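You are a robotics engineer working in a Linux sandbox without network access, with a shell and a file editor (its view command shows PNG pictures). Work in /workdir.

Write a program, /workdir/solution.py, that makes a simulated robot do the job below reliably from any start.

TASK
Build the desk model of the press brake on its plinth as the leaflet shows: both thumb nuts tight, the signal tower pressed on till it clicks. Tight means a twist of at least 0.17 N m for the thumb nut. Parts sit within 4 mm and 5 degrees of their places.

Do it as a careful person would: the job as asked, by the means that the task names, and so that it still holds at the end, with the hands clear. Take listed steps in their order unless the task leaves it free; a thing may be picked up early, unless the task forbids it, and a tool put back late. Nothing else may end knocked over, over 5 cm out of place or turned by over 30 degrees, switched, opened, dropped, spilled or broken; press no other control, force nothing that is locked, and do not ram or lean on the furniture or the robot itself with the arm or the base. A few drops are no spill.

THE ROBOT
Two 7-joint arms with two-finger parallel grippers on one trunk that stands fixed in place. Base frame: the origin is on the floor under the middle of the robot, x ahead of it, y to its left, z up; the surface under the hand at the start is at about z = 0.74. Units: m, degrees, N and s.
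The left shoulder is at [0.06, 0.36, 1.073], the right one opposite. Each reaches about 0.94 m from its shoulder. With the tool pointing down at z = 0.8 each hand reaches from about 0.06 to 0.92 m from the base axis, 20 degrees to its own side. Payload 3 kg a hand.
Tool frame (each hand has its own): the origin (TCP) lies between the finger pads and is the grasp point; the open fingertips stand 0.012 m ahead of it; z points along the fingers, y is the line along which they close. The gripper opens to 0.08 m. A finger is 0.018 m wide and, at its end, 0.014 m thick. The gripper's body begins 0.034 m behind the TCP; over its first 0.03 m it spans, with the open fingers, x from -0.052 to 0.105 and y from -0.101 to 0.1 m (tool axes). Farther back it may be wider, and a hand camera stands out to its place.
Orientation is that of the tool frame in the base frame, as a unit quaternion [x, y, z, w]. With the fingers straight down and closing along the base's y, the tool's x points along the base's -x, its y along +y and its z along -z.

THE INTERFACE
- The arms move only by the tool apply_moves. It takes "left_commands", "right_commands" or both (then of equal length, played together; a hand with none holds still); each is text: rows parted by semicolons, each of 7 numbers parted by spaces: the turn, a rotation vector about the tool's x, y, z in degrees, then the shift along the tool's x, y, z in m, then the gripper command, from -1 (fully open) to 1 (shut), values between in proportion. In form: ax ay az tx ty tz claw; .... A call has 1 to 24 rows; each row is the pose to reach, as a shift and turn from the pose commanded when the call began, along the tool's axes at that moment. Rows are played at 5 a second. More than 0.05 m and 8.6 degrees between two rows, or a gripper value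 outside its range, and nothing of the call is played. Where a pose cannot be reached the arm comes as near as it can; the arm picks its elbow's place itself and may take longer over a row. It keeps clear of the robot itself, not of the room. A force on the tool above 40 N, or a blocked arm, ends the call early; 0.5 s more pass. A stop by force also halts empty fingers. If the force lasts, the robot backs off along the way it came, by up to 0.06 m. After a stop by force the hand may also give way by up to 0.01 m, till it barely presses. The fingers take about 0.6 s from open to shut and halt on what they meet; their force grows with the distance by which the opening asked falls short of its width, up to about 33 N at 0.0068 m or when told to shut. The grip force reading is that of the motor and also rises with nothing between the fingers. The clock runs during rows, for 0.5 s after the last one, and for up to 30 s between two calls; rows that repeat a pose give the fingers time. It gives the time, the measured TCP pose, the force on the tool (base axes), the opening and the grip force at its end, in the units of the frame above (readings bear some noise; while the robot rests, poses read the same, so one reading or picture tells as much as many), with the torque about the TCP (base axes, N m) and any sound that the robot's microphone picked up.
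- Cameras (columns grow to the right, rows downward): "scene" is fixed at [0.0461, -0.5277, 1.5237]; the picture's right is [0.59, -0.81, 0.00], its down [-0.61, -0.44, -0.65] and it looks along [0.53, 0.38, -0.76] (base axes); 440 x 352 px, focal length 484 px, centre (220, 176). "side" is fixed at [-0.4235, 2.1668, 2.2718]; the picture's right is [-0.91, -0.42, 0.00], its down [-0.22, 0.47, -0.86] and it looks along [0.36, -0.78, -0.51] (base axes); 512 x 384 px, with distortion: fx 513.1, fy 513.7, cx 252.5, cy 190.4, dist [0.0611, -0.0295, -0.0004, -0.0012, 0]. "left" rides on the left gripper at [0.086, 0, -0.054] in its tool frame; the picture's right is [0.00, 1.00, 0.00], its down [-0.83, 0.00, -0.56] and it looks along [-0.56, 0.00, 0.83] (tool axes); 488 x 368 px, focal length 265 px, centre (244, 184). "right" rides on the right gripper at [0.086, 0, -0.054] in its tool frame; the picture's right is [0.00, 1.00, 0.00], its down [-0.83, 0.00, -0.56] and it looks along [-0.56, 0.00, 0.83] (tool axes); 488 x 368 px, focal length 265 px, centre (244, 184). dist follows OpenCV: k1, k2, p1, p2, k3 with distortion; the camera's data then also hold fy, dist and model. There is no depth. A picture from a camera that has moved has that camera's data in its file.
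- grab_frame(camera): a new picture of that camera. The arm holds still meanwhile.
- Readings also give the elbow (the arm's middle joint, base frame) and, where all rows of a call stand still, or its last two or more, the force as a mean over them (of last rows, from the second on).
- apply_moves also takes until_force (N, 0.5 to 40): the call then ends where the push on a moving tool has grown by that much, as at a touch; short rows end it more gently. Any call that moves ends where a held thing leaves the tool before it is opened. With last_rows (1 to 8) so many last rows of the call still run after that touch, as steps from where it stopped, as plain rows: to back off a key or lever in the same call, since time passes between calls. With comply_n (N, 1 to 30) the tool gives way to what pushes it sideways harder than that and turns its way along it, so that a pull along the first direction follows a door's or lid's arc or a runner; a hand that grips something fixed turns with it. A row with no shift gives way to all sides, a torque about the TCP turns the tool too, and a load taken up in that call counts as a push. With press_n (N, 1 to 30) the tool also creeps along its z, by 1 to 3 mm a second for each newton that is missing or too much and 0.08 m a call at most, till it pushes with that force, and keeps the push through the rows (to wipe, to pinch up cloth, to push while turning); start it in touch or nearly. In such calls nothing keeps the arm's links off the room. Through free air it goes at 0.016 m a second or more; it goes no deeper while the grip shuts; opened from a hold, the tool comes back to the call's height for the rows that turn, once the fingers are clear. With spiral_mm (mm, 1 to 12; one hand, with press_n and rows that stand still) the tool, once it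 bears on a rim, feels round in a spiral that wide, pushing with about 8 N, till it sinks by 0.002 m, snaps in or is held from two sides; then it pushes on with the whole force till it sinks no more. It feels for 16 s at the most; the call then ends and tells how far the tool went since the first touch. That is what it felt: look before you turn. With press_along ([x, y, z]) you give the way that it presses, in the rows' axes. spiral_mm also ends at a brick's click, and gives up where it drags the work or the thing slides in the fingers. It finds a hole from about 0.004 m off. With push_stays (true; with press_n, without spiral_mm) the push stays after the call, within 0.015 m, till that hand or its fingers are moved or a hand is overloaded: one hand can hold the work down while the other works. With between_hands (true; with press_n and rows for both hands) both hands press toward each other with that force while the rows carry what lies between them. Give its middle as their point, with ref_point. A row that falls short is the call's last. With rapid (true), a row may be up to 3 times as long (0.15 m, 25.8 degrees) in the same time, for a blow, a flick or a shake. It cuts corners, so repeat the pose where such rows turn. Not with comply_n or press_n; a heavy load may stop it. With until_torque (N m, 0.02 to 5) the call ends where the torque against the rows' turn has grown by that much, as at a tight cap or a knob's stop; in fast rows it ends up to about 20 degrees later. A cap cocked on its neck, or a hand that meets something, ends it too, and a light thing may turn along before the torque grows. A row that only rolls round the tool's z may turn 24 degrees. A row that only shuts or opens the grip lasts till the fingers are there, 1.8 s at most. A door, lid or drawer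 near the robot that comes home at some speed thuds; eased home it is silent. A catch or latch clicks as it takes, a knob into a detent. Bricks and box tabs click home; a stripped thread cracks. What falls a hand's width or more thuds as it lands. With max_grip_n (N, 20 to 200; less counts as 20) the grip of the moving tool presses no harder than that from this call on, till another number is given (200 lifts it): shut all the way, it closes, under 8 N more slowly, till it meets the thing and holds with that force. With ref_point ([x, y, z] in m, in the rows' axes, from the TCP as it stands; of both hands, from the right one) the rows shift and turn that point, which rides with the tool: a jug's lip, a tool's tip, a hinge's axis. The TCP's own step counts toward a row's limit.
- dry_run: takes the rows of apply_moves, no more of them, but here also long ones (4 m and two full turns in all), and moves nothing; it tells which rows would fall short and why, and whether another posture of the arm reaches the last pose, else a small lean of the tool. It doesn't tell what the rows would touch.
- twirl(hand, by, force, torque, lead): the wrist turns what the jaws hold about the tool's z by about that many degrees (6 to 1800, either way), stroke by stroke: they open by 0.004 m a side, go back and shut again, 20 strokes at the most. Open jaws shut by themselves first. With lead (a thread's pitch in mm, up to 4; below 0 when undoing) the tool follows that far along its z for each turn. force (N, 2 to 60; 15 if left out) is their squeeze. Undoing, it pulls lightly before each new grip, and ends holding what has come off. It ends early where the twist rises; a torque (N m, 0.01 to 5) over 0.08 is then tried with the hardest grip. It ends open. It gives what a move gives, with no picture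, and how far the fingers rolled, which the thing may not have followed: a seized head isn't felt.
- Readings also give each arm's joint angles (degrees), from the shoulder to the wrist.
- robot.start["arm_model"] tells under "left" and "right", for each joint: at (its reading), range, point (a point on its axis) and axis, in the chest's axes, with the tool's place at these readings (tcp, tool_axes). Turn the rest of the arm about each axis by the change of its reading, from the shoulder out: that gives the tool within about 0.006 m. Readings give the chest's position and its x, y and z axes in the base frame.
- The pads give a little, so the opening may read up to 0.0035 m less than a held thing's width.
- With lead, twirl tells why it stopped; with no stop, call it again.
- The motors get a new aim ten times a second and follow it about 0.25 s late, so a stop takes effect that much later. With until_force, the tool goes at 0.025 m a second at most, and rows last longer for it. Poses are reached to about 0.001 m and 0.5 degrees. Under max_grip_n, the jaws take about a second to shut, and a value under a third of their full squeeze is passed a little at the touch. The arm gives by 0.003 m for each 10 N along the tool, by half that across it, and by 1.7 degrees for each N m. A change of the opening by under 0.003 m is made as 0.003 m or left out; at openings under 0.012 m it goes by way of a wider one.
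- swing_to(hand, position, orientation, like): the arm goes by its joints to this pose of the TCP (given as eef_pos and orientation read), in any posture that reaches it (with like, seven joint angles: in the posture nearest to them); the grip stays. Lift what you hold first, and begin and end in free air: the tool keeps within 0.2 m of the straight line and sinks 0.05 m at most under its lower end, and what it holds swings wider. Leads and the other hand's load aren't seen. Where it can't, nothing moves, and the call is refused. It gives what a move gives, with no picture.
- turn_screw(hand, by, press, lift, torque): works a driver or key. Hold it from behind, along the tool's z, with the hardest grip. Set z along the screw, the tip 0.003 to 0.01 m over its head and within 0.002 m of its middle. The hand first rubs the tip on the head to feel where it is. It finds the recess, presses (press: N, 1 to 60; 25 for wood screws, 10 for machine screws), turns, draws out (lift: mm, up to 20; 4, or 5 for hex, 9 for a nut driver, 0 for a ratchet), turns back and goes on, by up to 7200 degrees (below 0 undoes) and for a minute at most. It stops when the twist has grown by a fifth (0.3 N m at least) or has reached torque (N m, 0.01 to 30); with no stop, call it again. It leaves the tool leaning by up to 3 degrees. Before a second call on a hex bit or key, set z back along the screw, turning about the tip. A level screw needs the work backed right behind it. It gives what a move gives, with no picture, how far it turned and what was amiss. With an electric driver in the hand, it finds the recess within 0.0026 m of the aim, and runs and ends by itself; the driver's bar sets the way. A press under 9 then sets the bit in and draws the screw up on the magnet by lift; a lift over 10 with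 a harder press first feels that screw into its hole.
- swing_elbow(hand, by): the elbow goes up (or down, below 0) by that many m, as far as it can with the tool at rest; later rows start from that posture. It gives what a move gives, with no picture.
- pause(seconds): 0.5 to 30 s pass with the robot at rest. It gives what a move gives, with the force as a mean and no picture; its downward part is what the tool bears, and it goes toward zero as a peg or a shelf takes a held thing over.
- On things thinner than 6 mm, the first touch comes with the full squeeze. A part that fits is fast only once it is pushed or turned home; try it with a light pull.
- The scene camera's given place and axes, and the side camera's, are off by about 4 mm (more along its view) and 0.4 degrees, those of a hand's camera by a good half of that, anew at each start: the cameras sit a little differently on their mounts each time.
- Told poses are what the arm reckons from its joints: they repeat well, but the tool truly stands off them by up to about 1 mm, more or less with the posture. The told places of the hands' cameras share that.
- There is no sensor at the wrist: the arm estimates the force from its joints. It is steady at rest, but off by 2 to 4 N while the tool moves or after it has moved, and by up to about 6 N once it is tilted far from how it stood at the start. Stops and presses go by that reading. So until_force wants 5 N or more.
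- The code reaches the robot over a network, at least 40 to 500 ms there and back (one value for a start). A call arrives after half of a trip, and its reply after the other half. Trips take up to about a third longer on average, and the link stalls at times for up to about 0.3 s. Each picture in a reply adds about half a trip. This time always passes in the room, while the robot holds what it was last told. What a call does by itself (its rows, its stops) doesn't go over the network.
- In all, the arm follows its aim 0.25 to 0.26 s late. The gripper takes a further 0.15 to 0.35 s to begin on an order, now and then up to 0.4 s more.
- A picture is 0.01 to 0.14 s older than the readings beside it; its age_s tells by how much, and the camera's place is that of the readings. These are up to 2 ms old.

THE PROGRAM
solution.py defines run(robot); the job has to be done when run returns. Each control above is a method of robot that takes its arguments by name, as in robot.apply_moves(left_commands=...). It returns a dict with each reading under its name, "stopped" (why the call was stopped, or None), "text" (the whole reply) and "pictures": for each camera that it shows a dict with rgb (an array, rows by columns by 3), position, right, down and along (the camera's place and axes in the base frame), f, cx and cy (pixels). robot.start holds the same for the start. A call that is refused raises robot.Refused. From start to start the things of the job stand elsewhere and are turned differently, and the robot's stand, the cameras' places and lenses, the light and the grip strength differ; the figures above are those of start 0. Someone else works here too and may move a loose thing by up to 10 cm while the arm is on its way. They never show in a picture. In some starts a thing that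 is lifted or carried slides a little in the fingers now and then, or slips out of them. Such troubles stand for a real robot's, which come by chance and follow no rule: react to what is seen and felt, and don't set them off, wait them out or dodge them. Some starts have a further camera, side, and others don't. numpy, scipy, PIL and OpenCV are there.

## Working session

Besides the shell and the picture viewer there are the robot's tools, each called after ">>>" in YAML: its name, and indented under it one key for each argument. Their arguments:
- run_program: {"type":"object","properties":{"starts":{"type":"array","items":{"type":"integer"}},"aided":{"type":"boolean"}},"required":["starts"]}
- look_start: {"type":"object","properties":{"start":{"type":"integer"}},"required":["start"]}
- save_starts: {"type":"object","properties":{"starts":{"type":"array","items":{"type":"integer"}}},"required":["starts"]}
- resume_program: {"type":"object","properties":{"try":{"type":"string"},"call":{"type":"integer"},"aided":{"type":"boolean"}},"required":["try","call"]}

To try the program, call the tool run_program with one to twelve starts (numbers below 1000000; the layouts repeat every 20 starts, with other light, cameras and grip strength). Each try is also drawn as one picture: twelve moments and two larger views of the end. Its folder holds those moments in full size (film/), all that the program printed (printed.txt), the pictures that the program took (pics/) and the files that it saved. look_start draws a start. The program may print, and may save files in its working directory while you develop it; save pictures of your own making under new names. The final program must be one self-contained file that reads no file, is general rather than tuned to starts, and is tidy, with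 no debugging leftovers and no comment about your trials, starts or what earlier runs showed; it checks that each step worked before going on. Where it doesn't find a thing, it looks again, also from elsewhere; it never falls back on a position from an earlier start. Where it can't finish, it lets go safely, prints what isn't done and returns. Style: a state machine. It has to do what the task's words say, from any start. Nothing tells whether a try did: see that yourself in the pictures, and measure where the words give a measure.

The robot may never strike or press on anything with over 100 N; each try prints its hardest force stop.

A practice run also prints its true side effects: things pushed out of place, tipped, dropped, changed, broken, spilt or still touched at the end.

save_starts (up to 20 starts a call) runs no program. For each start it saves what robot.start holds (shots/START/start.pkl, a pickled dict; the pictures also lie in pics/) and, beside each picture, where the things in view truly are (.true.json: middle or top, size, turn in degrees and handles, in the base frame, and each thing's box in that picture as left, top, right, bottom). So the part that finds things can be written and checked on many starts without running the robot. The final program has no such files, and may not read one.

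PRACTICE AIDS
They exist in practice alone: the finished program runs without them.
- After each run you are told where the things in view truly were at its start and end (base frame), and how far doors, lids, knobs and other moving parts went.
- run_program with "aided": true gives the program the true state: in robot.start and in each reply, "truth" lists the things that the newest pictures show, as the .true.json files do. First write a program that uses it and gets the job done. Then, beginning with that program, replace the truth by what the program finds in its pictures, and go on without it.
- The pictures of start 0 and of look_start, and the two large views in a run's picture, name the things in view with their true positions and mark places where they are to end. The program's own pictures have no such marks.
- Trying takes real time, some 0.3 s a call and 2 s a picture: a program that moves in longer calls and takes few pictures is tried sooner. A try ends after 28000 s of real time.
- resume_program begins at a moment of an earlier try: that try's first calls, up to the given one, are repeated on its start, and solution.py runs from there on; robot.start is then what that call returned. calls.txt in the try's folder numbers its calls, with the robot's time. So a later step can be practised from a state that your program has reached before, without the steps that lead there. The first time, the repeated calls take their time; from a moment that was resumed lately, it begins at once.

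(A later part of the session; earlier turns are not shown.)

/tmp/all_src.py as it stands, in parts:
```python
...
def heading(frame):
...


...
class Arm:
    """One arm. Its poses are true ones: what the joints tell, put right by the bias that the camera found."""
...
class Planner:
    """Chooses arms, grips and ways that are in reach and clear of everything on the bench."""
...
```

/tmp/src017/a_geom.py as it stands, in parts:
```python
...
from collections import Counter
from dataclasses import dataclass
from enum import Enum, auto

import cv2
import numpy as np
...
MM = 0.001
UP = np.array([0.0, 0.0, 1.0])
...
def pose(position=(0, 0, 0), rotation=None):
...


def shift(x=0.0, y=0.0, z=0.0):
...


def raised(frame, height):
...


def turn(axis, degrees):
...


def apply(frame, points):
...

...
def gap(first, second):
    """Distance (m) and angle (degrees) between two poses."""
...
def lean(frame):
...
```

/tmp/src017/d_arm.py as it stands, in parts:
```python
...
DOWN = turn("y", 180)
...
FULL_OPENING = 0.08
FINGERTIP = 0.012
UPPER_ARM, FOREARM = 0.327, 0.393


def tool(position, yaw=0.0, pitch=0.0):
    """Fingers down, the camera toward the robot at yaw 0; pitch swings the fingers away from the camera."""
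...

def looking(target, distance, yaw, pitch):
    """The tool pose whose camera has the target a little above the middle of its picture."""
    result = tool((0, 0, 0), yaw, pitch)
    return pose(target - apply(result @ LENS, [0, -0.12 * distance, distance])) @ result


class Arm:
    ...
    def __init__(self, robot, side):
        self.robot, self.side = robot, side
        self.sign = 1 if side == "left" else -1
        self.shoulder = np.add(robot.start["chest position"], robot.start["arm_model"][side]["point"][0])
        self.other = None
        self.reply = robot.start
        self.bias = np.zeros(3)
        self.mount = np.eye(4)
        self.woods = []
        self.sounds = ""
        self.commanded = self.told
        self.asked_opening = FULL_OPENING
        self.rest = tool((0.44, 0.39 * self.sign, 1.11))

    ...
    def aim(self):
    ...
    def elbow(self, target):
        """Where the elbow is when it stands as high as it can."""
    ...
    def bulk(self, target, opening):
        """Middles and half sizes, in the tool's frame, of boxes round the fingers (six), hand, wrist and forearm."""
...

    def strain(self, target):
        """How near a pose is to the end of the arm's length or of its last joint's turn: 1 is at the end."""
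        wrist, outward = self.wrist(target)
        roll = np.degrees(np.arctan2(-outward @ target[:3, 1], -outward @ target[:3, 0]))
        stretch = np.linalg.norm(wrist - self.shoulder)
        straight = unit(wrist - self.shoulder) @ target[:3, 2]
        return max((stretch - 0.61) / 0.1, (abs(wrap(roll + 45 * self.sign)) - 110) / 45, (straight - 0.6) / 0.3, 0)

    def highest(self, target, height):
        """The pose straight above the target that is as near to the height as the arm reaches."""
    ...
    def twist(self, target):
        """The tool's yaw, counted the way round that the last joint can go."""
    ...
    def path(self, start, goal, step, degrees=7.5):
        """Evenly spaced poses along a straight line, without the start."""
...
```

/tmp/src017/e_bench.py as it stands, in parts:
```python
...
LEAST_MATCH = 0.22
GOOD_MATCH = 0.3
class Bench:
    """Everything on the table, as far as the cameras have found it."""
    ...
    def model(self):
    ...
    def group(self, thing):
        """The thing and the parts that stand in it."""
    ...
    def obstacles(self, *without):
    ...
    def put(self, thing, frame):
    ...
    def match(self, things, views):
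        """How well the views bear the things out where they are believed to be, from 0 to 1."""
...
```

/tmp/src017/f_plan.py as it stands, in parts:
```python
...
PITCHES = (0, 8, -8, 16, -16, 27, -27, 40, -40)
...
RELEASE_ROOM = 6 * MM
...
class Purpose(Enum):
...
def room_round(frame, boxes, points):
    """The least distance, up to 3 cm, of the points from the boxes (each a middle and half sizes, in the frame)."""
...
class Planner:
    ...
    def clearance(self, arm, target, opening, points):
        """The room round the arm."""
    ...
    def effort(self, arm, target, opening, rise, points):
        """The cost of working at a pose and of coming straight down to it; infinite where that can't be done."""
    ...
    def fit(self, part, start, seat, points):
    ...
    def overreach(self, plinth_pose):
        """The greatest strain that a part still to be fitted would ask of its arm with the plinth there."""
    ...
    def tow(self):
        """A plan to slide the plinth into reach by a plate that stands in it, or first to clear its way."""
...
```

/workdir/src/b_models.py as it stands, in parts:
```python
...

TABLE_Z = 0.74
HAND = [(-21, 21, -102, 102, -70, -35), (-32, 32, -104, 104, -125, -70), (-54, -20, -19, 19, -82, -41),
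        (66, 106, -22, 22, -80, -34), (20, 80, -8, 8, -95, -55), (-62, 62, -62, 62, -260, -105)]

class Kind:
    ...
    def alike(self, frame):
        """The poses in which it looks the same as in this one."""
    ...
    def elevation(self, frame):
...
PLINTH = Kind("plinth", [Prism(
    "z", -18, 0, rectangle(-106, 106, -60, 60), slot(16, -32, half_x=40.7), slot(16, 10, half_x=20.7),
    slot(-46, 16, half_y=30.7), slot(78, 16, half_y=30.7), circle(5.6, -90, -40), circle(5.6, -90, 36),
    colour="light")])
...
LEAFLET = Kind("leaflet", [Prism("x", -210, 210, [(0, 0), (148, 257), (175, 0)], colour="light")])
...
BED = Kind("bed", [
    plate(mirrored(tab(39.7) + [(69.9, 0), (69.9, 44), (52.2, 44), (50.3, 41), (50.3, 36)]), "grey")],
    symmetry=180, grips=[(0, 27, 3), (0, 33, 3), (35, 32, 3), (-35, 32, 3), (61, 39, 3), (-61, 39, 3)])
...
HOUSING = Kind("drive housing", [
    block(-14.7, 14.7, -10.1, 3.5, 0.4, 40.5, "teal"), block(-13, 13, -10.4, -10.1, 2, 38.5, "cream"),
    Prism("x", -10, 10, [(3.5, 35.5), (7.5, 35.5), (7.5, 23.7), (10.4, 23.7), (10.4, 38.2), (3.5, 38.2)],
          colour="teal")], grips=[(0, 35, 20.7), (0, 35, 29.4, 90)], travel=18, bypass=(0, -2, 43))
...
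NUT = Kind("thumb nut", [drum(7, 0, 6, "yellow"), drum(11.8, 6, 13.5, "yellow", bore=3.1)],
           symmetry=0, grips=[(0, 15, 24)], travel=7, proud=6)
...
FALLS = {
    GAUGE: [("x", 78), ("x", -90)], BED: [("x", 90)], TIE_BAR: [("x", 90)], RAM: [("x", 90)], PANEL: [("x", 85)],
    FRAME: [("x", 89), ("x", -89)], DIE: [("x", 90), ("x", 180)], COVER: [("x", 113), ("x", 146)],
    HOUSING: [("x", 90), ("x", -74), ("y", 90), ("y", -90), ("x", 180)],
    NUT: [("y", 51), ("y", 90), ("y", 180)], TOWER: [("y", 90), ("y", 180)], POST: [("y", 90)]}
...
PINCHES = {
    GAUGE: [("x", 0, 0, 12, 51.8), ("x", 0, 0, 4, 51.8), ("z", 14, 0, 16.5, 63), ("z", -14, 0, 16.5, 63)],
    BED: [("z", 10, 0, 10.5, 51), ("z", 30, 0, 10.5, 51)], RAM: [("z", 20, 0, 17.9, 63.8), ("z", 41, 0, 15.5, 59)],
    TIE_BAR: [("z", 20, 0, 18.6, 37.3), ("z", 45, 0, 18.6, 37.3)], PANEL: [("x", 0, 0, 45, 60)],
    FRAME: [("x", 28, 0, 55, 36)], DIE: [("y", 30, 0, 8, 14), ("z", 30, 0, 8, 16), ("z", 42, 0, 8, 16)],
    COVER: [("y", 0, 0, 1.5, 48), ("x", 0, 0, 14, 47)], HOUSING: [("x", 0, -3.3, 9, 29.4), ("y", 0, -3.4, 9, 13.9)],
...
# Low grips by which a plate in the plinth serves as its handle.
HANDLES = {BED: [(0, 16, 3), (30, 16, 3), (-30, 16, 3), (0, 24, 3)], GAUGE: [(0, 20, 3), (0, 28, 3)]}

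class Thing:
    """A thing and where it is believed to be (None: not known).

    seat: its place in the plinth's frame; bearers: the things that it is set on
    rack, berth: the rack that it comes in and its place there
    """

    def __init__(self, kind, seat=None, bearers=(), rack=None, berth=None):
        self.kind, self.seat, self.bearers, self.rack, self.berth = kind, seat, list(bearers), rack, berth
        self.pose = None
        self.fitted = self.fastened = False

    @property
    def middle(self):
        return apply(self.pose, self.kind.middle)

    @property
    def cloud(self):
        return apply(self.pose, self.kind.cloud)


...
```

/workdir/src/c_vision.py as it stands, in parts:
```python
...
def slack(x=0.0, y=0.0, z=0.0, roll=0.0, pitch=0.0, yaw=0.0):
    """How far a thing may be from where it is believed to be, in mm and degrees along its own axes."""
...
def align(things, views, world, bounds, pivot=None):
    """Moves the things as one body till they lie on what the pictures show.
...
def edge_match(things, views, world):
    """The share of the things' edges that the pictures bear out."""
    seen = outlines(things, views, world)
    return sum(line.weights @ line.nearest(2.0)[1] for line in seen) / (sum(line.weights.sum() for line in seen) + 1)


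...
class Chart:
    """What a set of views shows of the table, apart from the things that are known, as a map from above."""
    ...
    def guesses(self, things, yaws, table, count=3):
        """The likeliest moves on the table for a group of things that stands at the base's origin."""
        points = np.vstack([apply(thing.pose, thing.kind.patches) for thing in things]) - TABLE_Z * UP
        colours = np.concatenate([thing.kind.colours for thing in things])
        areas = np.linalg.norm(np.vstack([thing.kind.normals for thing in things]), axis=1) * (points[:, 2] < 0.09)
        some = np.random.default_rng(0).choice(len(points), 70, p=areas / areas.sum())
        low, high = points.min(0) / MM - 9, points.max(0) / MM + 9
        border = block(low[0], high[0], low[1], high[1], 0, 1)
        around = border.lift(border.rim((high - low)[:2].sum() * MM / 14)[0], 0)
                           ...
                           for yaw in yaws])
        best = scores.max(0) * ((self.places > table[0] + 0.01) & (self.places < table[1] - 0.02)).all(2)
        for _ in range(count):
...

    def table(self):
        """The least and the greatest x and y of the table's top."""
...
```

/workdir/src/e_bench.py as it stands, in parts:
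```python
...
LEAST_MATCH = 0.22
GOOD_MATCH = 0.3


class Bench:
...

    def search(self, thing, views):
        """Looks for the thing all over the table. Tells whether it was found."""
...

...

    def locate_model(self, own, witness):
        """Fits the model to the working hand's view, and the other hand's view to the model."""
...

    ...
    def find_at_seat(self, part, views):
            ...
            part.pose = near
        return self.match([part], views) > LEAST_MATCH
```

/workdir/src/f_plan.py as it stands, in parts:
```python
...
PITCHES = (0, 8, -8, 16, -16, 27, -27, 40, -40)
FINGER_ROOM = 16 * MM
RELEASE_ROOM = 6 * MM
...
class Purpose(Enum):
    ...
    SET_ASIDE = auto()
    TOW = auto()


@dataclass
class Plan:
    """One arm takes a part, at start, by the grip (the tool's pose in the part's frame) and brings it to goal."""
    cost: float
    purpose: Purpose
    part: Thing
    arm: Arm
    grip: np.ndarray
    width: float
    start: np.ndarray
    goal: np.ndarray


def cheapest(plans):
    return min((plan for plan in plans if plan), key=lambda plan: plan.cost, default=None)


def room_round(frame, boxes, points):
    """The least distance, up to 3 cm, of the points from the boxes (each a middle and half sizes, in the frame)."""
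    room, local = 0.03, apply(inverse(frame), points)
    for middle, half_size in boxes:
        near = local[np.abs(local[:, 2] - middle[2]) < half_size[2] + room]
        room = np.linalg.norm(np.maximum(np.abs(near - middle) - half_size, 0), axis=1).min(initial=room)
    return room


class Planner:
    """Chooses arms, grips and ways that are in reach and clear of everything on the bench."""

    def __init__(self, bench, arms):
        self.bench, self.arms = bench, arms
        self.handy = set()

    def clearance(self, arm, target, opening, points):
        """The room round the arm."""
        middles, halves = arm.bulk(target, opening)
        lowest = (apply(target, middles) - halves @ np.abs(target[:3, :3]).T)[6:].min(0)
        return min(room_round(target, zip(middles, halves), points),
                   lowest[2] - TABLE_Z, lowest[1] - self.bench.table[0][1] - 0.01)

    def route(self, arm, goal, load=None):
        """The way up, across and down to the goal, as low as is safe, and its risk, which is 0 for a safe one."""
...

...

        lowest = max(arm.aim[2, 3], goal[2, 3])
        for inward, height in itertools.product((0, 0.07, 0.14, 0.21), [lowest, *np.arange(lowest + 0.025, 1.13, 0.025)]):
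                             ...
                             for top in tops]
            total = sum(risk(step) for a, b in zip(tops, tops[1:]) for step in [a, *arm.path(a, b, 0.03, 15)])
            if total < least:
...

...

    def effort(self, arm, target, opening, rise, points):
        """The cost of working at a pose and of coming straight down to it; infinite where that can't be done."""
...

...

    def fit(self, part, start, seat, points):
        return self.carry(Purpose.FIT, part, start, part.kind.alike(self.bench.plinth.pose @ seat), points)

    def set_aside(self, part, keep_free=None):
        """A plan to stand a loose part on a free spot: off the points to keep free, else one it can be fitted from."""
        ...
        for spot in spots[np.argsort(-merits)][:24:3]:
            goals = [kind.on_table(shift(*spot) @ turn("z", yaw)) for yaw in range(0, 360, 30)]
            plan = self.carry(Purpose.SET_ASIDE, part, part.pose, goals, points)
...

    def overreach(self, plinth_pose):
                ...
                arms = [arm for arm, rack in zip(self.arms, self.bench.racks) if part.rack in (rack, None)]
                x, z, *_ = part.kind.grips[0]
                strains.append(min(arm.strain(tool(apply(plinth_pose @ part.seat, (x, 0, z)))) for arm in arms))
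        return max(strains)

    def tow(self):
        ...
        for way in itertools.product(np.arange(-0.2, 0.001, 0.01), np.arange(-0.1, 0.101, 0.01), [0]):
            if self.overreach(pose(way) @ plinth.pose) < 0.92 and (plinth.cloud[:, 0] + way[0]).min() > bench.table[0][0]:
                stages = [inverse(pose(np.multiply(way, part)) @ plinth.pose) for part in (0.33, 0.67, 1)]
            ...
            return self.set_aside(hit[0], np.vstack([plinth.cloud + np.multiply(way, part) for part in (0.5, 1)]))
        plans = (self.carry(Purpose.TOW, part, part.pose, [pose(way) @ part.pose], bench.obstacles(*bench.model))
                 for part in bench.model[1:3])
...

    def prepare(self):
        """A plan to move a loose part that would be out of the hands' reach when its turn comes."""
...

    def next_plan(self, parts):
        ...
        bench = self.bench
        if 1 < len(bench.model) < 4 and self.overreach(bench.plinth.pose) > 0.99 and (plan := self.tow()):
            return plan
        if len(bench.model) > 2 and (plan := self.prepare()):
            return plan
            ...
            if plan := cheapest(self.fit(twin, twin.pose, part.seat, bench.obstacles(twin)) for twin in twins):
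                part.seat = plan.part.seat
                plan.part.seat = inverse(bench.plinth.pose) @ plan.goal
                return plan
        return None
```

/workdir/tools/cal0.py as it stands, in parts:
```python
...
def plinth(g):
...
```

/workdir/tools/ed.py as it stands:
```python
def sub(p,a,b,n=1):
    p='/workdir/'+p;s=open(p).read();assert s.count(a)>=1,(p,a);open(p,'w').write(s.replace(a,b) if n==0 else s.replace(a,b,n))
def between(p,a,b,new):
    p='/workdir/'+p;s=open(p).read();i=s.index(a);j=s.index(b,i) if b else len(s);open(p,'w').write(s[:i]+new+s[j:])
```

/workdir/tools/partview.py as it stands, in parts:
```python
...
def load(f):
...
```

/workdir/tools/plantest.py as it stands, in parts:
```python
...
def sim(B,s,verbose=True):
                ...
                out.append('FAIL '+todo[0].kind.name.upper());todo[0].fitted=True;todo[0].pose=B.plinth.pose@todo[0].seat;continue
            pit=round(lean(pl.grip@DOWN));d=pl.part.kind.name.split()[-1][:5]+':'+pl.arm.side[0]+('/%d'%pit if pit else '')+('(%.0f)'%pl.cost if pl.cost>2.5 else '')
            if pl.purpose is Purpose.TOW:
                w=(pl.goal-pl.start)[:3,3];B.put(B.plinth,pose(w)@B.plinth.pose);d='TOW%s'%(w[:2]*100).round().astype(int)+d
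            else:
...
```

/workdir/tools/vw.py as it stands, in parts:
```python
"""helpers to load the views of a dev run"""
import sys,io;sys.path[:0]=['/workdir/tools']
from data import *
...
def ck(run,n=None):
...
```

```bash
cd /workdir && python - <<'E'
import sys;sys.path[:0]=['/workdir/tools']
from ed import *
# ---- arm
p='src/d_arm.py'
sub(p,'self.rest = tool((0.44, 0.39 * self.sign, 1.11))','self.rest = tool((0.6, 0.39 * self.sign, 1.24))')
between(p,'''    @property
    def cloud(self):''','    def strain','''    def hull(self, target, opening, margin=0.0):
        """Points all over the outside of those boxes, in the base frame."""
        middles, halves = self.bulk(target, opening)
        return apply(target, np.vstack(middles[:, None] + (halves[:, None] + margin) * BOX_LATTICE))

    @property
    def cloud(self):
        return self.hull(self.aim, FULL_OPENING, 0.015)

''')
sub(p,'''UPPER_ARM, FOREARM = 0.327, 0.393
''','''UPPER_ARM, FOREARM = 0.327, 0.393
BOX_LATTICE = np.array([point for point in itertools.product(range(-3, 4), repeat=3) if 3 in np.abs(point)]) / 3
''')
sub(p,'''def looking(''','''def backed(target, distance):
    return target @ shift(z=-distance)


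def looking(''')

# ---- bench
p='src/e_bench.py'
sub(p,'''GOOD_MATCH = 0.3
''','''GOOD_MATCH = 0.33
BOARD_HEIGHT = 17.5 * MM
''')
between(p,'    def search(','    def locate_model','''    def sighting(self, thing, views, frame, bounds, pivot, trust=1.0):
        """The match and the pose of the thing as the views show it, starting from the frame."""
        self.put(thing, frame)
        align(self.group(thing), views, self.things, bounds, pivot)
        return trust * self.match(self.group(thing), views), thing.pose

    def sightings(self, thing, views, chart, attitude, elevation=0.0):
        """Sightings of the thing, turned from upright by the attitude, at the chart's likeliest spots."""
        kind, upright = thing.kind, lean(attitude) == 0
        resting = raised(kind.on_table(attitude @ pose(-kind.middle)), elevation)
        self.put(thing, resting)
        yaws = range(-120, -59, 4) if kind is LEAFLET else range(0, (kind.symmetry or 1) if upright else 360, 8)
        doubt = {PLINTH: 180, HOUSING: 45}.get(kind, 360 if upright else 180)
        length, width, _ = np.ptp(thing.cloud, axis=0) / MM
        bounds = slack(4 + length / 9, 4 + width / 9, yaw=min(25, 1.5 / kind.size))
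        trust = 1.0 if upright and not elevation else 0.93
        for guess, yaw in itertools.product(chart.guesses(self.group(thing), yaws, self.table), range(0, 360, doubt)):
            pivot = guess @ turn("z", yaw)
            yield self.sighting(thing, views, pivot @ resting, bounds, pivot, trust)

    def search(self, thing, views, least=LEAST_MATCH, dropped=False):
        """Looks for the thing all over the table. Tells whether it was found.

        A part that may have been dropped is also sought lying, on the plinth or a rack, and askew.
        """
        kind, before = thing.kind, thing.pose
        self.put(thing, None)
        on_table, on_boards = Chart(views, self.things), Chart(views, [self.leaflet, *self.parts])
        finds = [(least, None), *self.sightings(thing, views, on_table, np.eye(4))]
        if before is not None:
            finds.append(self.sighting(thing, views, before, slack(12, 12, yaw=12), pose(apply(before, kind.middle))))
        if dropped:
            finds += self.sightings(thing, views, on_boards, np.eye(4), BOARD_HEIGHT)
            for fall in FALLS[kind]:
                finds += self.sightings(thing, views, on_table, turn(*fall))
                finds += self.sightings(thing, views, on_boards, turn(*fall), BOARD_HEIGHT)
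            likeliest = [frame for _, frame in sorted(finds, key=itemgetter(0))[-4:]] + [before]
            finds += [self.sighting(thing, views, frame, slack(8, 8, 16, 20, 20, 10), pose(apply(frame, kind.middle)), 0.85)
                      for frame in likeliest if frame is not None]
        self.put(thing, max(finds, key=itemgetter(0))[1])
        return thing.pose is not None

    def recognise(self, thing, views):
        """Looks for the thing near where it is believed to be. Tells whether it was found."""
        before, middle = thing.pose, thing.middle
        turns = thing.kind.turns or abs(before[2, 2]) < 0.9
        score, found = self.sighting(thing, views, before, slack(24, 24, yaw=20 * turns), pose(middle))
        if score > GOOD_MATCH and np.linalg.norm(thing.middle - middle) < 0.02 and gap(before, found)[1] < 16:
            return True
        self.put(thing, before)
        return False

''')
sub(p,'''        return self.match([part], views) > LEAST_MATCH
''','''        return self.match([part], views) > GOOD_MATCH

    def is_seated(self, part):
        misses = np.linalg.norm(apply(part.pose - self.plinth.pose @ part.seat, part.kind.corners), axis=1)
        return misses.mean() < 3.5 * MM and misses.max() < 5.5 * MM
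''')
sub('src/a_geom.py','from enum import Enum, auto\n','from enum import Enum, auto\nfrom operator import attrgetter, itemgetter\n')
sub('src/a_geom.py','import dataclass\n','import dataclass, replace\n')
sub('src/c_vision.py','(self.places < table[1] - 0.02)','(self.places < table[1] - 0.04)')
sub('src/c_vision.py','for line in seen) + 1)','for line in seen) + 3)')

# ---- planner
p='src/f_plan.py'
sub(p,'''FINGER_ROOM =''','''SKEWS = [(0, 0), (0, 8), (0, -8), (20, 0), (-20, 0), (0, 15), (0, -15), *itertools.product((20, -20), (15, -15))]
CLOSING = {"x": turn("z", 90), "y": np.eye(4), "z": turn("x", 90)}
MEETING = (0.58, 0.0, 1.06)
HIGHEST_WAY = 1.13
FINGER_ROOM =''')
sub(p,'''    TOW = auto()
''','''    TOW = auto()
    HAND_OVER = auto()
''')
between(p,'@dataclass','def room_round','''@dataclass
class Plan:
    """One arm takes a part at start and brings it to goal, where in a hand-over the sequel begins.

    reach, grip: the tool's pose in the part's frame before and after the fingers shut; a loose part turns to suit them
    """
    cost: float
    part: Thing
    arm: Arm
    start: np.ndarray
    reach: np.ndarray
    grip: np.ndarray
    width: float
    purpose: Purpose = None
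    goal: np.ndarray = None
    sequel: "Plan" = None


def cheapest(plans):
    return min((plan for plan in plans if plan and plan.cost < np.inf), key=attrgetter("cost"), default=None)


def near(points, frame):
    return points[np.linalg.norm(points[:, :2] - frame[:2, 3], axis=1) < 0.25]


def clears_palm(kind, grip):
    return apply(inverse(grip), kind.corners)[:, 2].min() > -0.03


def grips(kind, purpose):
    """The cost, the tool's pose in the part's frame and the width of each way to hold it from above, cheapest first."""
    places = HANDLES[kind] if purpose is Purpose.TOW else kind.grips
    pitches = (0,) if purpose is Purpose.FIT and kind is NUT else PITCHES
    flips = (0, 180) if kind.symmetry == 360 or purpose is Purpose.TOW else (0,)
    options = []
    for (rank, (x, z, width, *yaw)), pitch, flip in itertools.product(enumerate(places), pitches, flips):
        grip = tool(np.multiply((x, 0, z + min(abs(pitch) / 8, 3)), MM), sum(yaw) + flip, pitch)
        if clears_palm(kind, grip):
            options.append((0.4 * rank + abs(pitch) / 15, grip, width * MM))
    return sorted(options, key=itemgetter(0))


''')
sub(p,'''        near = local[np.abs(local[:, 2] - middle[2]) < half_size[2] + room]
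        room = np.linalg.norm(np.maximum(np.abs(near - middle)''','''        level = local[np.abs(local[:, 2] - middle[2]) < half_size[2] + room]
        room = np.linalg.norm(np.maximum(np.abs(level - middle)''')
between(p,'        """The room round the arm."""','    def route','''        """The room round the arm. A wall may stand at the table's right edge; a drawn-back elbow swings out to it."""
        middles, halves = arm.bulk(target, opening)
        _, rightmost, lowest = (apply(target, middles) - halves @ np.abs(target[:3, :3]).T)[6:].min(0)
        x, y, _ = arm.elbow(target)
        rightmost = min(rightmost, y - 0.115 - 0.35 * max(0, arm.shoulder[0] + 0.08 - x))
        return min(room_round(target, zip(middles, halves), points),
                   lowest - TABLE_Z, rightmost - self.bench.table[0][1] - 0.01)

''')
between(p,'        lowest = max(arm.aim[2, 3], goal[2, 3])','            total = sum(','''        heights = np.arange(min(max(arm.aim[2, 3], goal[2, 3]), 1.0), HIGHEST_WAY, 0.025)
        for inward, height in itertools.product((0, 0.07, 0.14, 0.21), heights):
            tops = [arm.highest(end, height) for end in (arm.aim, goal)]
            if inward:
                hub = np.array([0.55, 0.2 * arm.sign])
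                tops[1:1] = [arm.highest(shift(*np.clip(hub - top[:2, 3], -inward, inward)) @ top, height) for top in tops]
''')
between(p,'    def effort','    def fit(','''    def effort(self, arm, target, opening, points):
        """The cost of working at a pose and of coming straight down to it; infinite where that can't be done."""
        if target[1, 3] * arm.sign < -0.2 or target[2, 2] > -0.45 or abs(target[2, 1]) > 0.3:
            return np.inf
        strain = max(arm.strain(target), arm.strain(raised(target, 0.1)))
        if strain > 1:
            return np.inf
        room = min(self.clearance(arm, raised(target, height), opening, points) for height in (0, 0.025))
        if room < 1.5 * MM:
            return np.inf
        return 3 * max(0, strain - 0.7) + (max(0, 0.01 - room) / 0.004) ** 2 + abs(arm.twist(target)) / 360

    def take(self, arm, part, starts, grip, width, points, skews):
        """The first half of a plan: the easiest way for the arm to get the grip on the part, or None."""
        kind, opening = part.kind, width + FINGER_ROOM
        tips = list(itertools.product((-0.01, 0.01), np.multiply((-1, 1), opening / 2 + 0.014), [FINGERTIP]))
        floor = min(TABLE_Z + kind.elevation(starts[0]) + 2 * MM, apply(starts[0], kind.middle)[2] - 2 * MM)

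        def option(start, yaw, roll):
            target = start @ grip @ turn("z", yaw) @ turn("x", roll)
            lift = max(0, floor - apply(target, tips)[:, 2].min())
            target = raised(target, lift)
            cost = self.effort(arm, target, opening, points) + lift / 0.004 + (abs(yaw) + abs(roll)) / 3
            return Plan(cost, part, arm, start, inverse(start) @ target, grip, width)

        return next(filter(None, (cheapest(option(start, *skew) for start in starts) for skew in skews)), None)

    def leave(self, plan, purpose, goals, points):
        """The plan with its second half: the easiest of the goals; or None."""
        return cheapest(replace(plan, purpose=purpose, goal=goal,
                                cost=plan.cost + self.effort(plan.arm, goal @ plan.grip, plan.width + RELEASE_ROOM, points))
                        for goal in goals)

    def carry(self, purpose, part, start, goals, points):
        """The best plan to bring a part from start to one of the goals, or None."""
        kind, at_start, at_goal = part.kind, near(points, start), near(points, goals[0])
        starts = [start] if purpose is Purpose.TOW else kind.alike(start)
        skews = SKEWS if purpose is Purpose.SET_ASIDE else SKEWS[:1]
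        best = None
        for (cost, grip, width), arm in itertools.product(grips(kind, purpose), self.arms):
            if best and cost >= best.cost:
                break
            if plan := self.take(arm, part, starts, grip, width, at_start, skews):
                plan.cost += cost
                best = cheapest([best, self.leave(plan, purpose, goals, at_goal)])
        if lean(start) > 25 and not best:
            return cheapest(self.relay(arm, purpose, part, goals, at_start, at_goal) for arm in self.arms)
        return best

    def relay(self, arm, purpose, part, goals, at_start, at_goal):
        """The best plan in which the arm picks up a fallen part and the other one takes it on to a goal, or None."""
        kind, firsts, best = part.kind, [], None
        for (axis, *middle, width), flip, pitch in itertools.product(PINCHES[kind], (0, 180), range(0, 360, 15)):
            grip = pose(np.multiply(middle, MM)) @ CLOSING[axis] @ turn("z", flip) @ turn("y", pitch)
            starts = [start for start in kind.alike(part.pose) if (start @ grip)[2, 2] < -0.75]
            plan = self.take(arm, part, starts, grip, width * MM, at_start, SKEWS)
            if plan and clears_palm(kind, plan.reach):
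                firsts.append(replace(plan, cost=plan.cost + lean(plan.start @ grip @ DOWN) / 15,
                                      grip=pose(plan.reach[:3, 3], grip[:3, :3]), purpose=Purpose.HAND_OVER))
        seconds = (self.leave(Plan(cost, part, arm.other, None, grip, grip, width), purpose, goals, at_goal)
                   for cost, grip, width in grips(kind, purpose) if firsts)
        for first, second in itertools.product(sorted(firsts, key=attrgetter("cost")), filter(None, seconds)):
            for turned in (turn("z", degrees) for degrees in range(0, 360, kind.symmetry or 90)):
                if not best or first.cost + second.cost < best.cost:
                    grip = turned @ second.grip
                    best = cheapest([best, self.meet(first, replace(second, reach=grip, grip=grip, goal=second.goal @ turned.T))])
        return best

    def meet(self, first, second):
        """The two plans joined by a hand-over, the tools in a V and their cameras low; None if the hands would touch."""
        (x1, _, z1), (x2, _, z2) = first.grip[:3, :3].T, second.grip[:3, :3].T
        if z1 @ z2 > 0.3:
            return None
        facing = Rotation.align_vectors([(0, second.arm.sign, 0), -UP], [z1 - z2, z1 + z2 + 0.3 * x1 + 0.2 * x2], (9, 1))
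        meeting = pose(MEETING, facing[0].as_matrix()) @ pose(-first.part.kind.middle)
        cost = first.cost + second.cost
        for plan, other, wider in ((first, second, RELEASE_ROOM), (second, first, FINGER_ROOM)):
            target, points = meeting @ plan.grip, other.arm.hull(meeting @ other.grip, other.width)
            room = min(self.clearance(plan.arm, backed(target, back), plan.width + extra, points)
                       for back, extra in ((0, 0), (0, wider), (0.02, wider)))
            if room < 1.5 * MM or plan.arm.strain(target) > 0.5:
                return None
            cost += (max(0, 0.01 - room) / 0.004) ** 2
        return replace(first, cost=cost, goal=meeting, sequel=replace(second, start=meeting))

''')
between(p,'    def set_aside','            goals = [kind.on_table','''    def free_spots(self, kind, points):
        """Spots on the table with room for a part, the handiest first."""
        spots = np.array(list(itertools.product(np.arange(self.bench.table[0][0] + 0.02 + kind.size / 2, 0.76, 0.02),
                                                np.arange(-0.3, 0.31, 0.02))))
        room = cKDTree(points[:, :2]).query(spots)[0] - kind.size / 2
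        spots, room = spots[room > 0.02], room[room > 0.02]
        one_sided = [max(arm.strain(tool((x, y, TABLE_Z))) for arm in self.arms) > 0.95 or abs(y) > 0.19 for x, y in spots]
        return spots[np.argsort(0.05 * np.abs(spots[:, 1]) + 0.1 * np.array(one_sided) - np.minimum(room, 0.07))]

    def refuge(self, plan):
        """Where a held part can be left: where it came from or, if that was the other hand, on the table."""
        kind = plan.part.kind
        if kind.elevation(plan.start) < MODEL_HEIGHT:
            return plan.start
        spot = next(iter(self.free_spots(kind, self.bench.obstacles(plan.part))), (0.55, 0.45))
        return kind.on_table(pose((*spot, 0), plan.goal[:3, :3]))

    def set_aside(self, part, keep_free=None):
        """A plan to stand a loose part on a free spot: off the points to keep free, else one it can be fitted from."""
        bench, kind = self.bench, part.kind
        points, outlook = bench.obstacles(part), bench.outlook(part)
        for spot in self.free_spots(kind, np.vstack([points, outlook if keep_free is None else keep_free]))[:24:3]:
''')
between(p,'                x, z, *_ = part.kind.grips[0]','        return max(strains)','''                targets = [tool(apply(plinth_pose @ part.seat, (x * MM, 0, z * MM))) for x, z, *_ in part.kind.grips]
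                strains.append(min(max(arm.strain(target), arm.strain(raised(target, 0.1)))
                                   for arm in arms for target in targets))
''')
sub(p,'@ plinth.pose) < 0.92 and','@ plinth.pose) < 0.87 and')
between(p,'        plans = (self.carry(Purpose.TOW','    def prepare','''        handle = bench.model[-1]
        return self.carry(Purpose.TOW, handle, handle.pose, [pose(way) @ handle.pose], bench.obstacles(*bench.model))

''')
between(p,'        if 1 < len(bench.model) < 4','        if len(bench.model) > 2','''        if len(bench.model) == 3 and self.overreach(bench.plinth.pose) > 0.96 and (plan := self.tow()):
            return plan
''')
between(p,'                part.seat = plan.part.seat',None,'''                part.seat = plan.part.seat
                plan.part.seat = inverse(bench.plinth.pose) @ (plan.sequel or plan).goal
                return plan
        return self.tow() if len(bench.model) == 2 else None
''')
sub('src/b_models.py','TABLE_Z = 0.74\n','TABLE_Z = 0.74\nMODEL_HEIGHT = 0.19\n')
sub('tools/plantest.py',"            pit=round(","            if pl.sequel: out.append('RELAY');pl=pl.sequel\n            pit=round(")
E
cat > tools/realplan.py <<'E'
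import sys;sys.path[:0]=['/workdir/tools']
from vw import *
from plantest import sim
def real(run):
    j=ck(run);B=j.bench
    fresh=Bench()
    for a,b in zip(B.parts,fresh.parts): a.seat=b.seat;a.fastened=False
    return B
def run_of(s): return sorted(glob.glob(f'runs/*_start{s}'))[-1][5:]
if __name__=='__main__':
    for s in sys.argv[1:]: sim(real(run_of(s)),int(s))
E
ls -d runs/01[2-5]*; python tools/realplan.py 120 122 123 125 126 127 41 24 29 > /tmp/o1 2>&1 &
python tools/realplan.py 128 132 134 135 138 139 30 36 31; wait; cat /tmp/o1
```

```text
runs/012_start41
runs/013_start24
runs/013_start30
runs/013_start36
runs/013_start41
runs/014_start30
runs/015_start30
128 gauge:l bed:l TOW[-3 -5]bed:l ASIDE-housi:r/16 die:l frame:r frame:r ram:l bar:l housi:r housi:r cover:r nut:l(3) nut:r(3) post:r/8 post:r/8 tower:l/27(3) panel:r/8(4) 10s
132 gauge:r bed:l TOW[-2 -2]bed:r die:r frame:r frame:r ram:l bar:l housi:r housi:r cover:r nut:r(3) nut:l(3) post:r/8 post:r tower:r panel:r(5) 5s
134 gauge:l bed:l ASIDE-die:r/8(5) TOW[-6 -5]bed:l ASIDE-housi:r/40(4) ASIDE-tower:l/40(4) die:l frame:r frame:r ram:l bar:l housi:r/8 housi:r/27(4) cover:r nut:l(3) nut:r(3) post:r/8 post:r/8 tower:r panel:r/8(3) 11s
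135 gauge:l bed:l ASIDE-die:l(4) ASIDE-nut:r/8 die:l frame:r frame:r ram:l bar:l housi:r housi:l cover:r nut:l(3) nut:l(3) post:r/16 post:r tower:l panel:r/8(4) 5s
138 gauge:l bed:l ASIDE-housi:l die:r/16(6) frame:r frame:r ram:l bar:l housi:r housi:r/8 cover:r nut:l(3) nut:l(7) post:r/8 post:r/8 tower:l panel:r/8(3) 4s
139 gauge:l bed:l ASIDE-housi:r die:l frame:r frame:r ram:l bar:l housi:r housi:r cover:r nut:l(3) nut:r(3) post:r/16 post:r tower:l panel:r/8(4) 3s
30 panel:r/8(4) 0s
36 gauge:l bed:l die:r frame:r frame:r ram:l bar:l housi:l housi:l/16 cover:r nut:r(3) nut:l(3) post:r/8 post:r tower:r panel:r(5) 3s
120 gauge:l bed:l ASIDE-housi:l die:r frame:r frame:r ram:l bar:l housi:r housi:l cover:r nut:r(3) nut:r(3) post:r/8 post:r/8 tower:l panel:r/8(3) 4s
122 gauge:l bed:l ASIDE-nut:r/16(5) die:l frame:r frame:r ram:l bar:l housi:r housi:r cover:r nut:l(3) nut:r(4) post:r/8 post:r tower:l panel:r(4) 5s
123 gauge:l/27(3) bed:l/16(4) ASIDE-housi:r ASIDE-die:l ASIDE-die:l ASIDE-die:l ASIDE-die:l ASIDE-die:l ASIDE-die:l ASIDE-die:l FAIL DIE ASIDE-housi:r/16 ASIDE-nut:l(4) frame:r FAIL SIDE FRAME ram:l/27(5) bar:l/8(3) housi:r/8 housi:r/27(4) cover:r/16(3) nut:r(4) FAIL THUMB NUT post:r/16 post:r tower:r/16 panel:r/8(4) 41s
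125 gauge:l bed:l TOW[-7 -2]bed:l ASIDE-housi:l/8 die:r frame:r frame:r ram:l bar:l housi:l housi:l cover:r nut:l(3) nut:r(3) post:r/8 post:r tower:l panel:r(4) 4s
126 gauge:l/40(4) bed:l ASIDE-housi:l ASIDE-housi:l/16(3) die:l frame:r frame:r ram:l bar:l housi:l housi:l/40(7) cover:r nut:r(3) nut:r(4) post:r/8 post:r tower:l panel:r/16(3) 3s
127 gauge:l bed:l ASIDE-tower:r TOW[-8 -2]bed:l ASIDE-housi:r/8 ASIDE-nut:l die:r frame:r frame:r ram:l bar:l housi:r housi:l cover:r nut:l(3) nut:r(3) post:r/8 post:r tower:l panel:r(5) 7s
41 gauge:l bed:l die:r frame:r frame:r ram:l bar:l housi:l housi:l cover:r nut:r(3) nut:l(3) post:r/8 post:r tower:l panel:r/16(3) 2s
24 gauge:l bed:l ASIDE-nut:l/8 die:l frame:r frame:r ram:l bar:l housi:r housi:l cover:r nut:r(3) nut:r(3) post:r/8 post:r tower:r panel:r/16(3) 4s
Traceback (most recent call last):
  File "/workdir/tools/realplan.py", line 11, in <module>
    for s in sys.argv[1:]: sim(real(run_of(s)),int(s))
                               ~~~~^^^^^^^^^^^
  File "/workdir/tools/realplan.py", line 5, in real
    j=ck(run);B=j.bench
  File "/workdir/tools/vw.py", line 20, in ck
    return _fix(_U(open(fs[0] if n is None else f'/workdir/runs/{run}/ck_{n}.pkl','rb')).load())
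                        ~~^^^
IndexError: list index out of rangeTraceback (most recent call last):
  File "/workdir/tools/realplan.py", line 11, in <module>
    for s in sys.argv[1:]: sim(real(run_of(s)),int(s))
                               ~~~~^^^^^^^^^^^
  File "/workdir/tools/realplan.py", line 5, in real
    j=ck(run);B=j.bench
  File "/workdir/tools/vw.py", line 20, in ck
    return _fix(_U(open(fs[0] if n is None else f'/workdir/runs/{run}/ck_{n}.pkl','rb')).load())
                        ~~^^^
IndexError: list index out of range
```

```bash
cd /workdir && cat > /tmp/a.py <<'E'
import sys;sys.path[:0]=['/workdir/tools']
from realplan import *
def planner(B,s):
    rob=types.SimpleNamespace(start=pickle.load(open(f'shots/{s%20}/start.pkl','rb')));arms=[Arm(rob,'left'),Arm(rob,'right')];arms[1].other,arms[0].other=arms;return Planner(B,arms)
for s in (120,41,122,123,24,125,126,127,128,132,134,135,36,138,139):
    B=real(run_of(s));P=planner(B,s)
    for p in B.parts[:2]: p.fitted=True;p.pose=B.plinth.pose@p.seat
    W=[(np.linalg.norm(w),P.overreach(pose(w)@B.plinth.pose),w) for w in itertools.product(np.arange(-0.14, 0.001, 0.01), np.arange(-0.06, 0.061, 0.02), [0])]
    print(s,round(P.overreach(B.plinth.pose),2),[np.round(min([w for w in W if w[1]<t],default=(0,0,(9,9)))[2][:2],2) for t in(.96,.93,.9,.87)],B.plinth.middle,round(heading(B.plinth.pose)))
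B=real(run_of(123));P=planner(B,123)
for t in B.things: print(t.kind.name,t.middle*1000,round(heading(t.pose)))
print(B.table)
E
python /tmp/a.py
```

```text
120 0.02 [array([0., 0.]), array([0., 0.]), array([0., 0.]), array([0., 0.])] [ 0.58 -0.02  0.75] -84
41 0 [array([0., 0.]), array([0., 0.]), array([0., 0.]), array([0., 0.])] [ 0.57 -0.08  0.75] 134
122 0.64 [array([0., 0.]), array([0., 0.]), array([0., 0.]), array([0., 0.])] [ 0.63 -0.03  0.75] 173
123 2.04 [array([-0.11, -0.04]), array([-0.11, -0.04]), array([-0.11, -0.04]), array([-0.12, -0.04])] [ 0.8  -0.03  0.75] 11
24 0.45 [array([0., 0.]), array([0., 0.]), array([0., 0.]), array([0., 0.])] [ 0.67 -0.06  0.75] 95
125 1.33 [array([-0.04, -0.02]), array([-0.04, -0.02]), array([-0.04, -0.02]), array([-0.03, -0.04])] [0.66 0.05 0.75] -159
126 0.27 [array([0., 0.]), array([0., 0.]), array([0., 0.]), array([0., 0.])] [ 0.66 -0.01  0.75] 91
127 1.62 [array([-0.06, -0.04]), array([-0.06, -0.04]), array([-0.05, -0.06]), array([-0.07, -0.04])] [0.66 0.11 0.75] 170
128 1.36 [array([-0.04, -0.02]), array([-0.04, -0.02]), array([-0.03, -0.04]), array([-0.05, -0.02])] [0.71 0.02 0.75] -88
132 1.1 [array([-0.02,  0.  ]), array([-0.02,  0.  ]), array([-0.02, -0.02]), array([-0.02, -0.02])] [ 0.71 -0.08  0.75] 175
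134 1.63 [array([-0.06, -0.04]), array([-0.06, -0.04]), array([-0.07, -0.04]), array([-0.07, -0.04])] [0.75 0.01 0.75] -90
135 0.07 [array([0., 0.]), array([0., 0.]), array([0., 0.]), array([0., 0.])] [ 0.62 -0.    0.75] -55
36 0.88 [array([0., 0.]), array([0., 0.]), array([0., 0.]), array([-0.01,  0.  ])] [ 0.68 -0.03  0.75] 141
138 0.13 [array([0., 0.]), array([0., 0.]), array([0., 0.]), array([0., 0.])] [ 0.6  -0.04  0.75] -90
139 0.59 [array([0., 0.]), array([0., 0.]), array([0., 0.]), array([0., 0.])] [ 0.66 -0.05  0.75] -7
plinth [804.11 -30.54 749.  ] 11
rack of plates [761.28 217.01 748.5 ] -91
rack of frames [ 789.77 -291.69  748.5 ] -105
leaflet [1063.29  -37.38  868.5 ] -89
back gauge [686.34 218.14 774.5 ] -91
bed [742.78 217.29 772.5 ] -91
die [604.8  279.79 748.  ] 48
side frame [ 798.34 -225.64  815.5 ] -15
side frame [ 785.26 -273.9   815.5 ] -15
ram [842.77 215.77 774.9 ] -91
tie bar [792.77 216.53 761.65] -91
drive housing [ 741.97 -149.31  760.05] -12
drive housing [609.6  -95.19 760.05] -2
top cover [ 606.66 -332.17  754.5 ] 81
thumb nut [811.39  85.94 746.75] 0
thumb nut [ 571.13 -137.99  746.75] 1
fence post [ 740.05 -352.82  796.  ] -105
fence post [ 801.82 -369.56  796.  ] -105
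signal tower [539.7   24.54 755.5 ] -1
fence panel [ 781.92 -320.65  781.  ] -15
(array([ 0.49, -0.64]), array([1.1 , 0.56]))
```

```bash
cd /workdir && python - <<'E'
import sys;sys.path[:0]=['/workdir/tools']
from ed import *
p='src/f_plan.py'
between(p,'        if hit:\n','    def prepare','''        handle = bench.model[-1]
        plan = self.carry(Purpose.TOW, handle, handle.pose, [pose(way) @ handle.pose], bench.obstacles(*bench.model, *hit))
        if plan and hit:
            return self.set_aside(hit[0], np.vstack([plinth.cloud + np.multiply(way, part) for part in (0.5, 1)]))
        return plan

''')
sub(p,'@ plinth.pose) < 0.87 and','@ plinth.pose) < 0.9 and')
sub('src/b_models.py','HANDLES = {BED: [(0, 16, 3), (30, 16, 3), (-30, 16, 3), (0, 24, 3)],','HANDLES = {BED: [(0, 16, 3), (30, 16, 3), (-30, 16, 3), (55, 17, 3), (-55, 17, 3)],')
sub('tools/plantest.py',"d='TOW%s'%(w[:2]*100).round().astype(int)+d","d='TOW%s%s'%((w[:2]*100).round().astype(int),pl.grip[:3,3]*1e3)+d")
E
python tools/realplan.py 123 125 127 > /tmp/o1 2>&1 &
python tools/realplan.py 128 132 134; wait; cat /tmp/o1
```

```text
128 gauge:l bed:l TOW[-3 -4][ 0.  0. 16.]bed:l ASIDE-housi:r/16 die:l frame:r frame:r ram:l bar:l housi:r housi:r cover:r nut:l(3) nut:r(3) post:r/8 post:r/8 tower:l/27 panel:r/8(4) 8s
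132 gauge:r bed:l TOW[-2 -1][ 0.  0. 16.]bed:r die:r frame:r frame:r ram:l bar:l housi:r housi:r cover:r nut:r(3) nut:l(3) post:r/8 post:r tower:r panel:r(5) 5s
134 gauge:l bed:l ASIDE-die:r/8(5) TOW[-6 -5][ 0.  0. 16.]bed:l ASIDE-housi:r/40(4) ASIDE-tower:l/40(4) die:l frame:r frame:r ram:l bar:l housi:l housi:r/8 cover:r nut:l(3) nut:r(3) post:r/8 post:r/8 tower:r panel:r/8(3) 9s
123 gauge:l/27(3) bed:l/16(4) ASIDE-housi:r TOW[-11  -4][-55.   0.  17.]bed:r ASIDE-housi:r(5) ASIDE-nut:l/16 die:l/8 frame:r frame:r ram:l/16 bar:l housi:r housi:r/27(5) cover:r nut:l(3) nut:r(6) post:r/16 post:r tower:r panel:r/8(4) 8s
125 gauge:l bed:l TOW[-7 -2][ 0.  0. 16.]bed:l ASIDE-housi:l/8 die:r frame:r frame:r ram:l bar:l housi:l housi:l cover:r nut:l(3) nut:r(3) post:r/8 post:r tower:l panel:r(4) 5s
127 gauge:l bed:l ASIDE-tower:r TOW[-8 -2][ 0.  0. 16.]bed:l ASIDE-housi:r/8 ASIDE-nut:l die:r frame:r frame:r ram:l bar:l housi:r housi:l cover:r nut:l(3) nut:r(3) post:r/8 post:r tower:l panel:r(5) 8s
```

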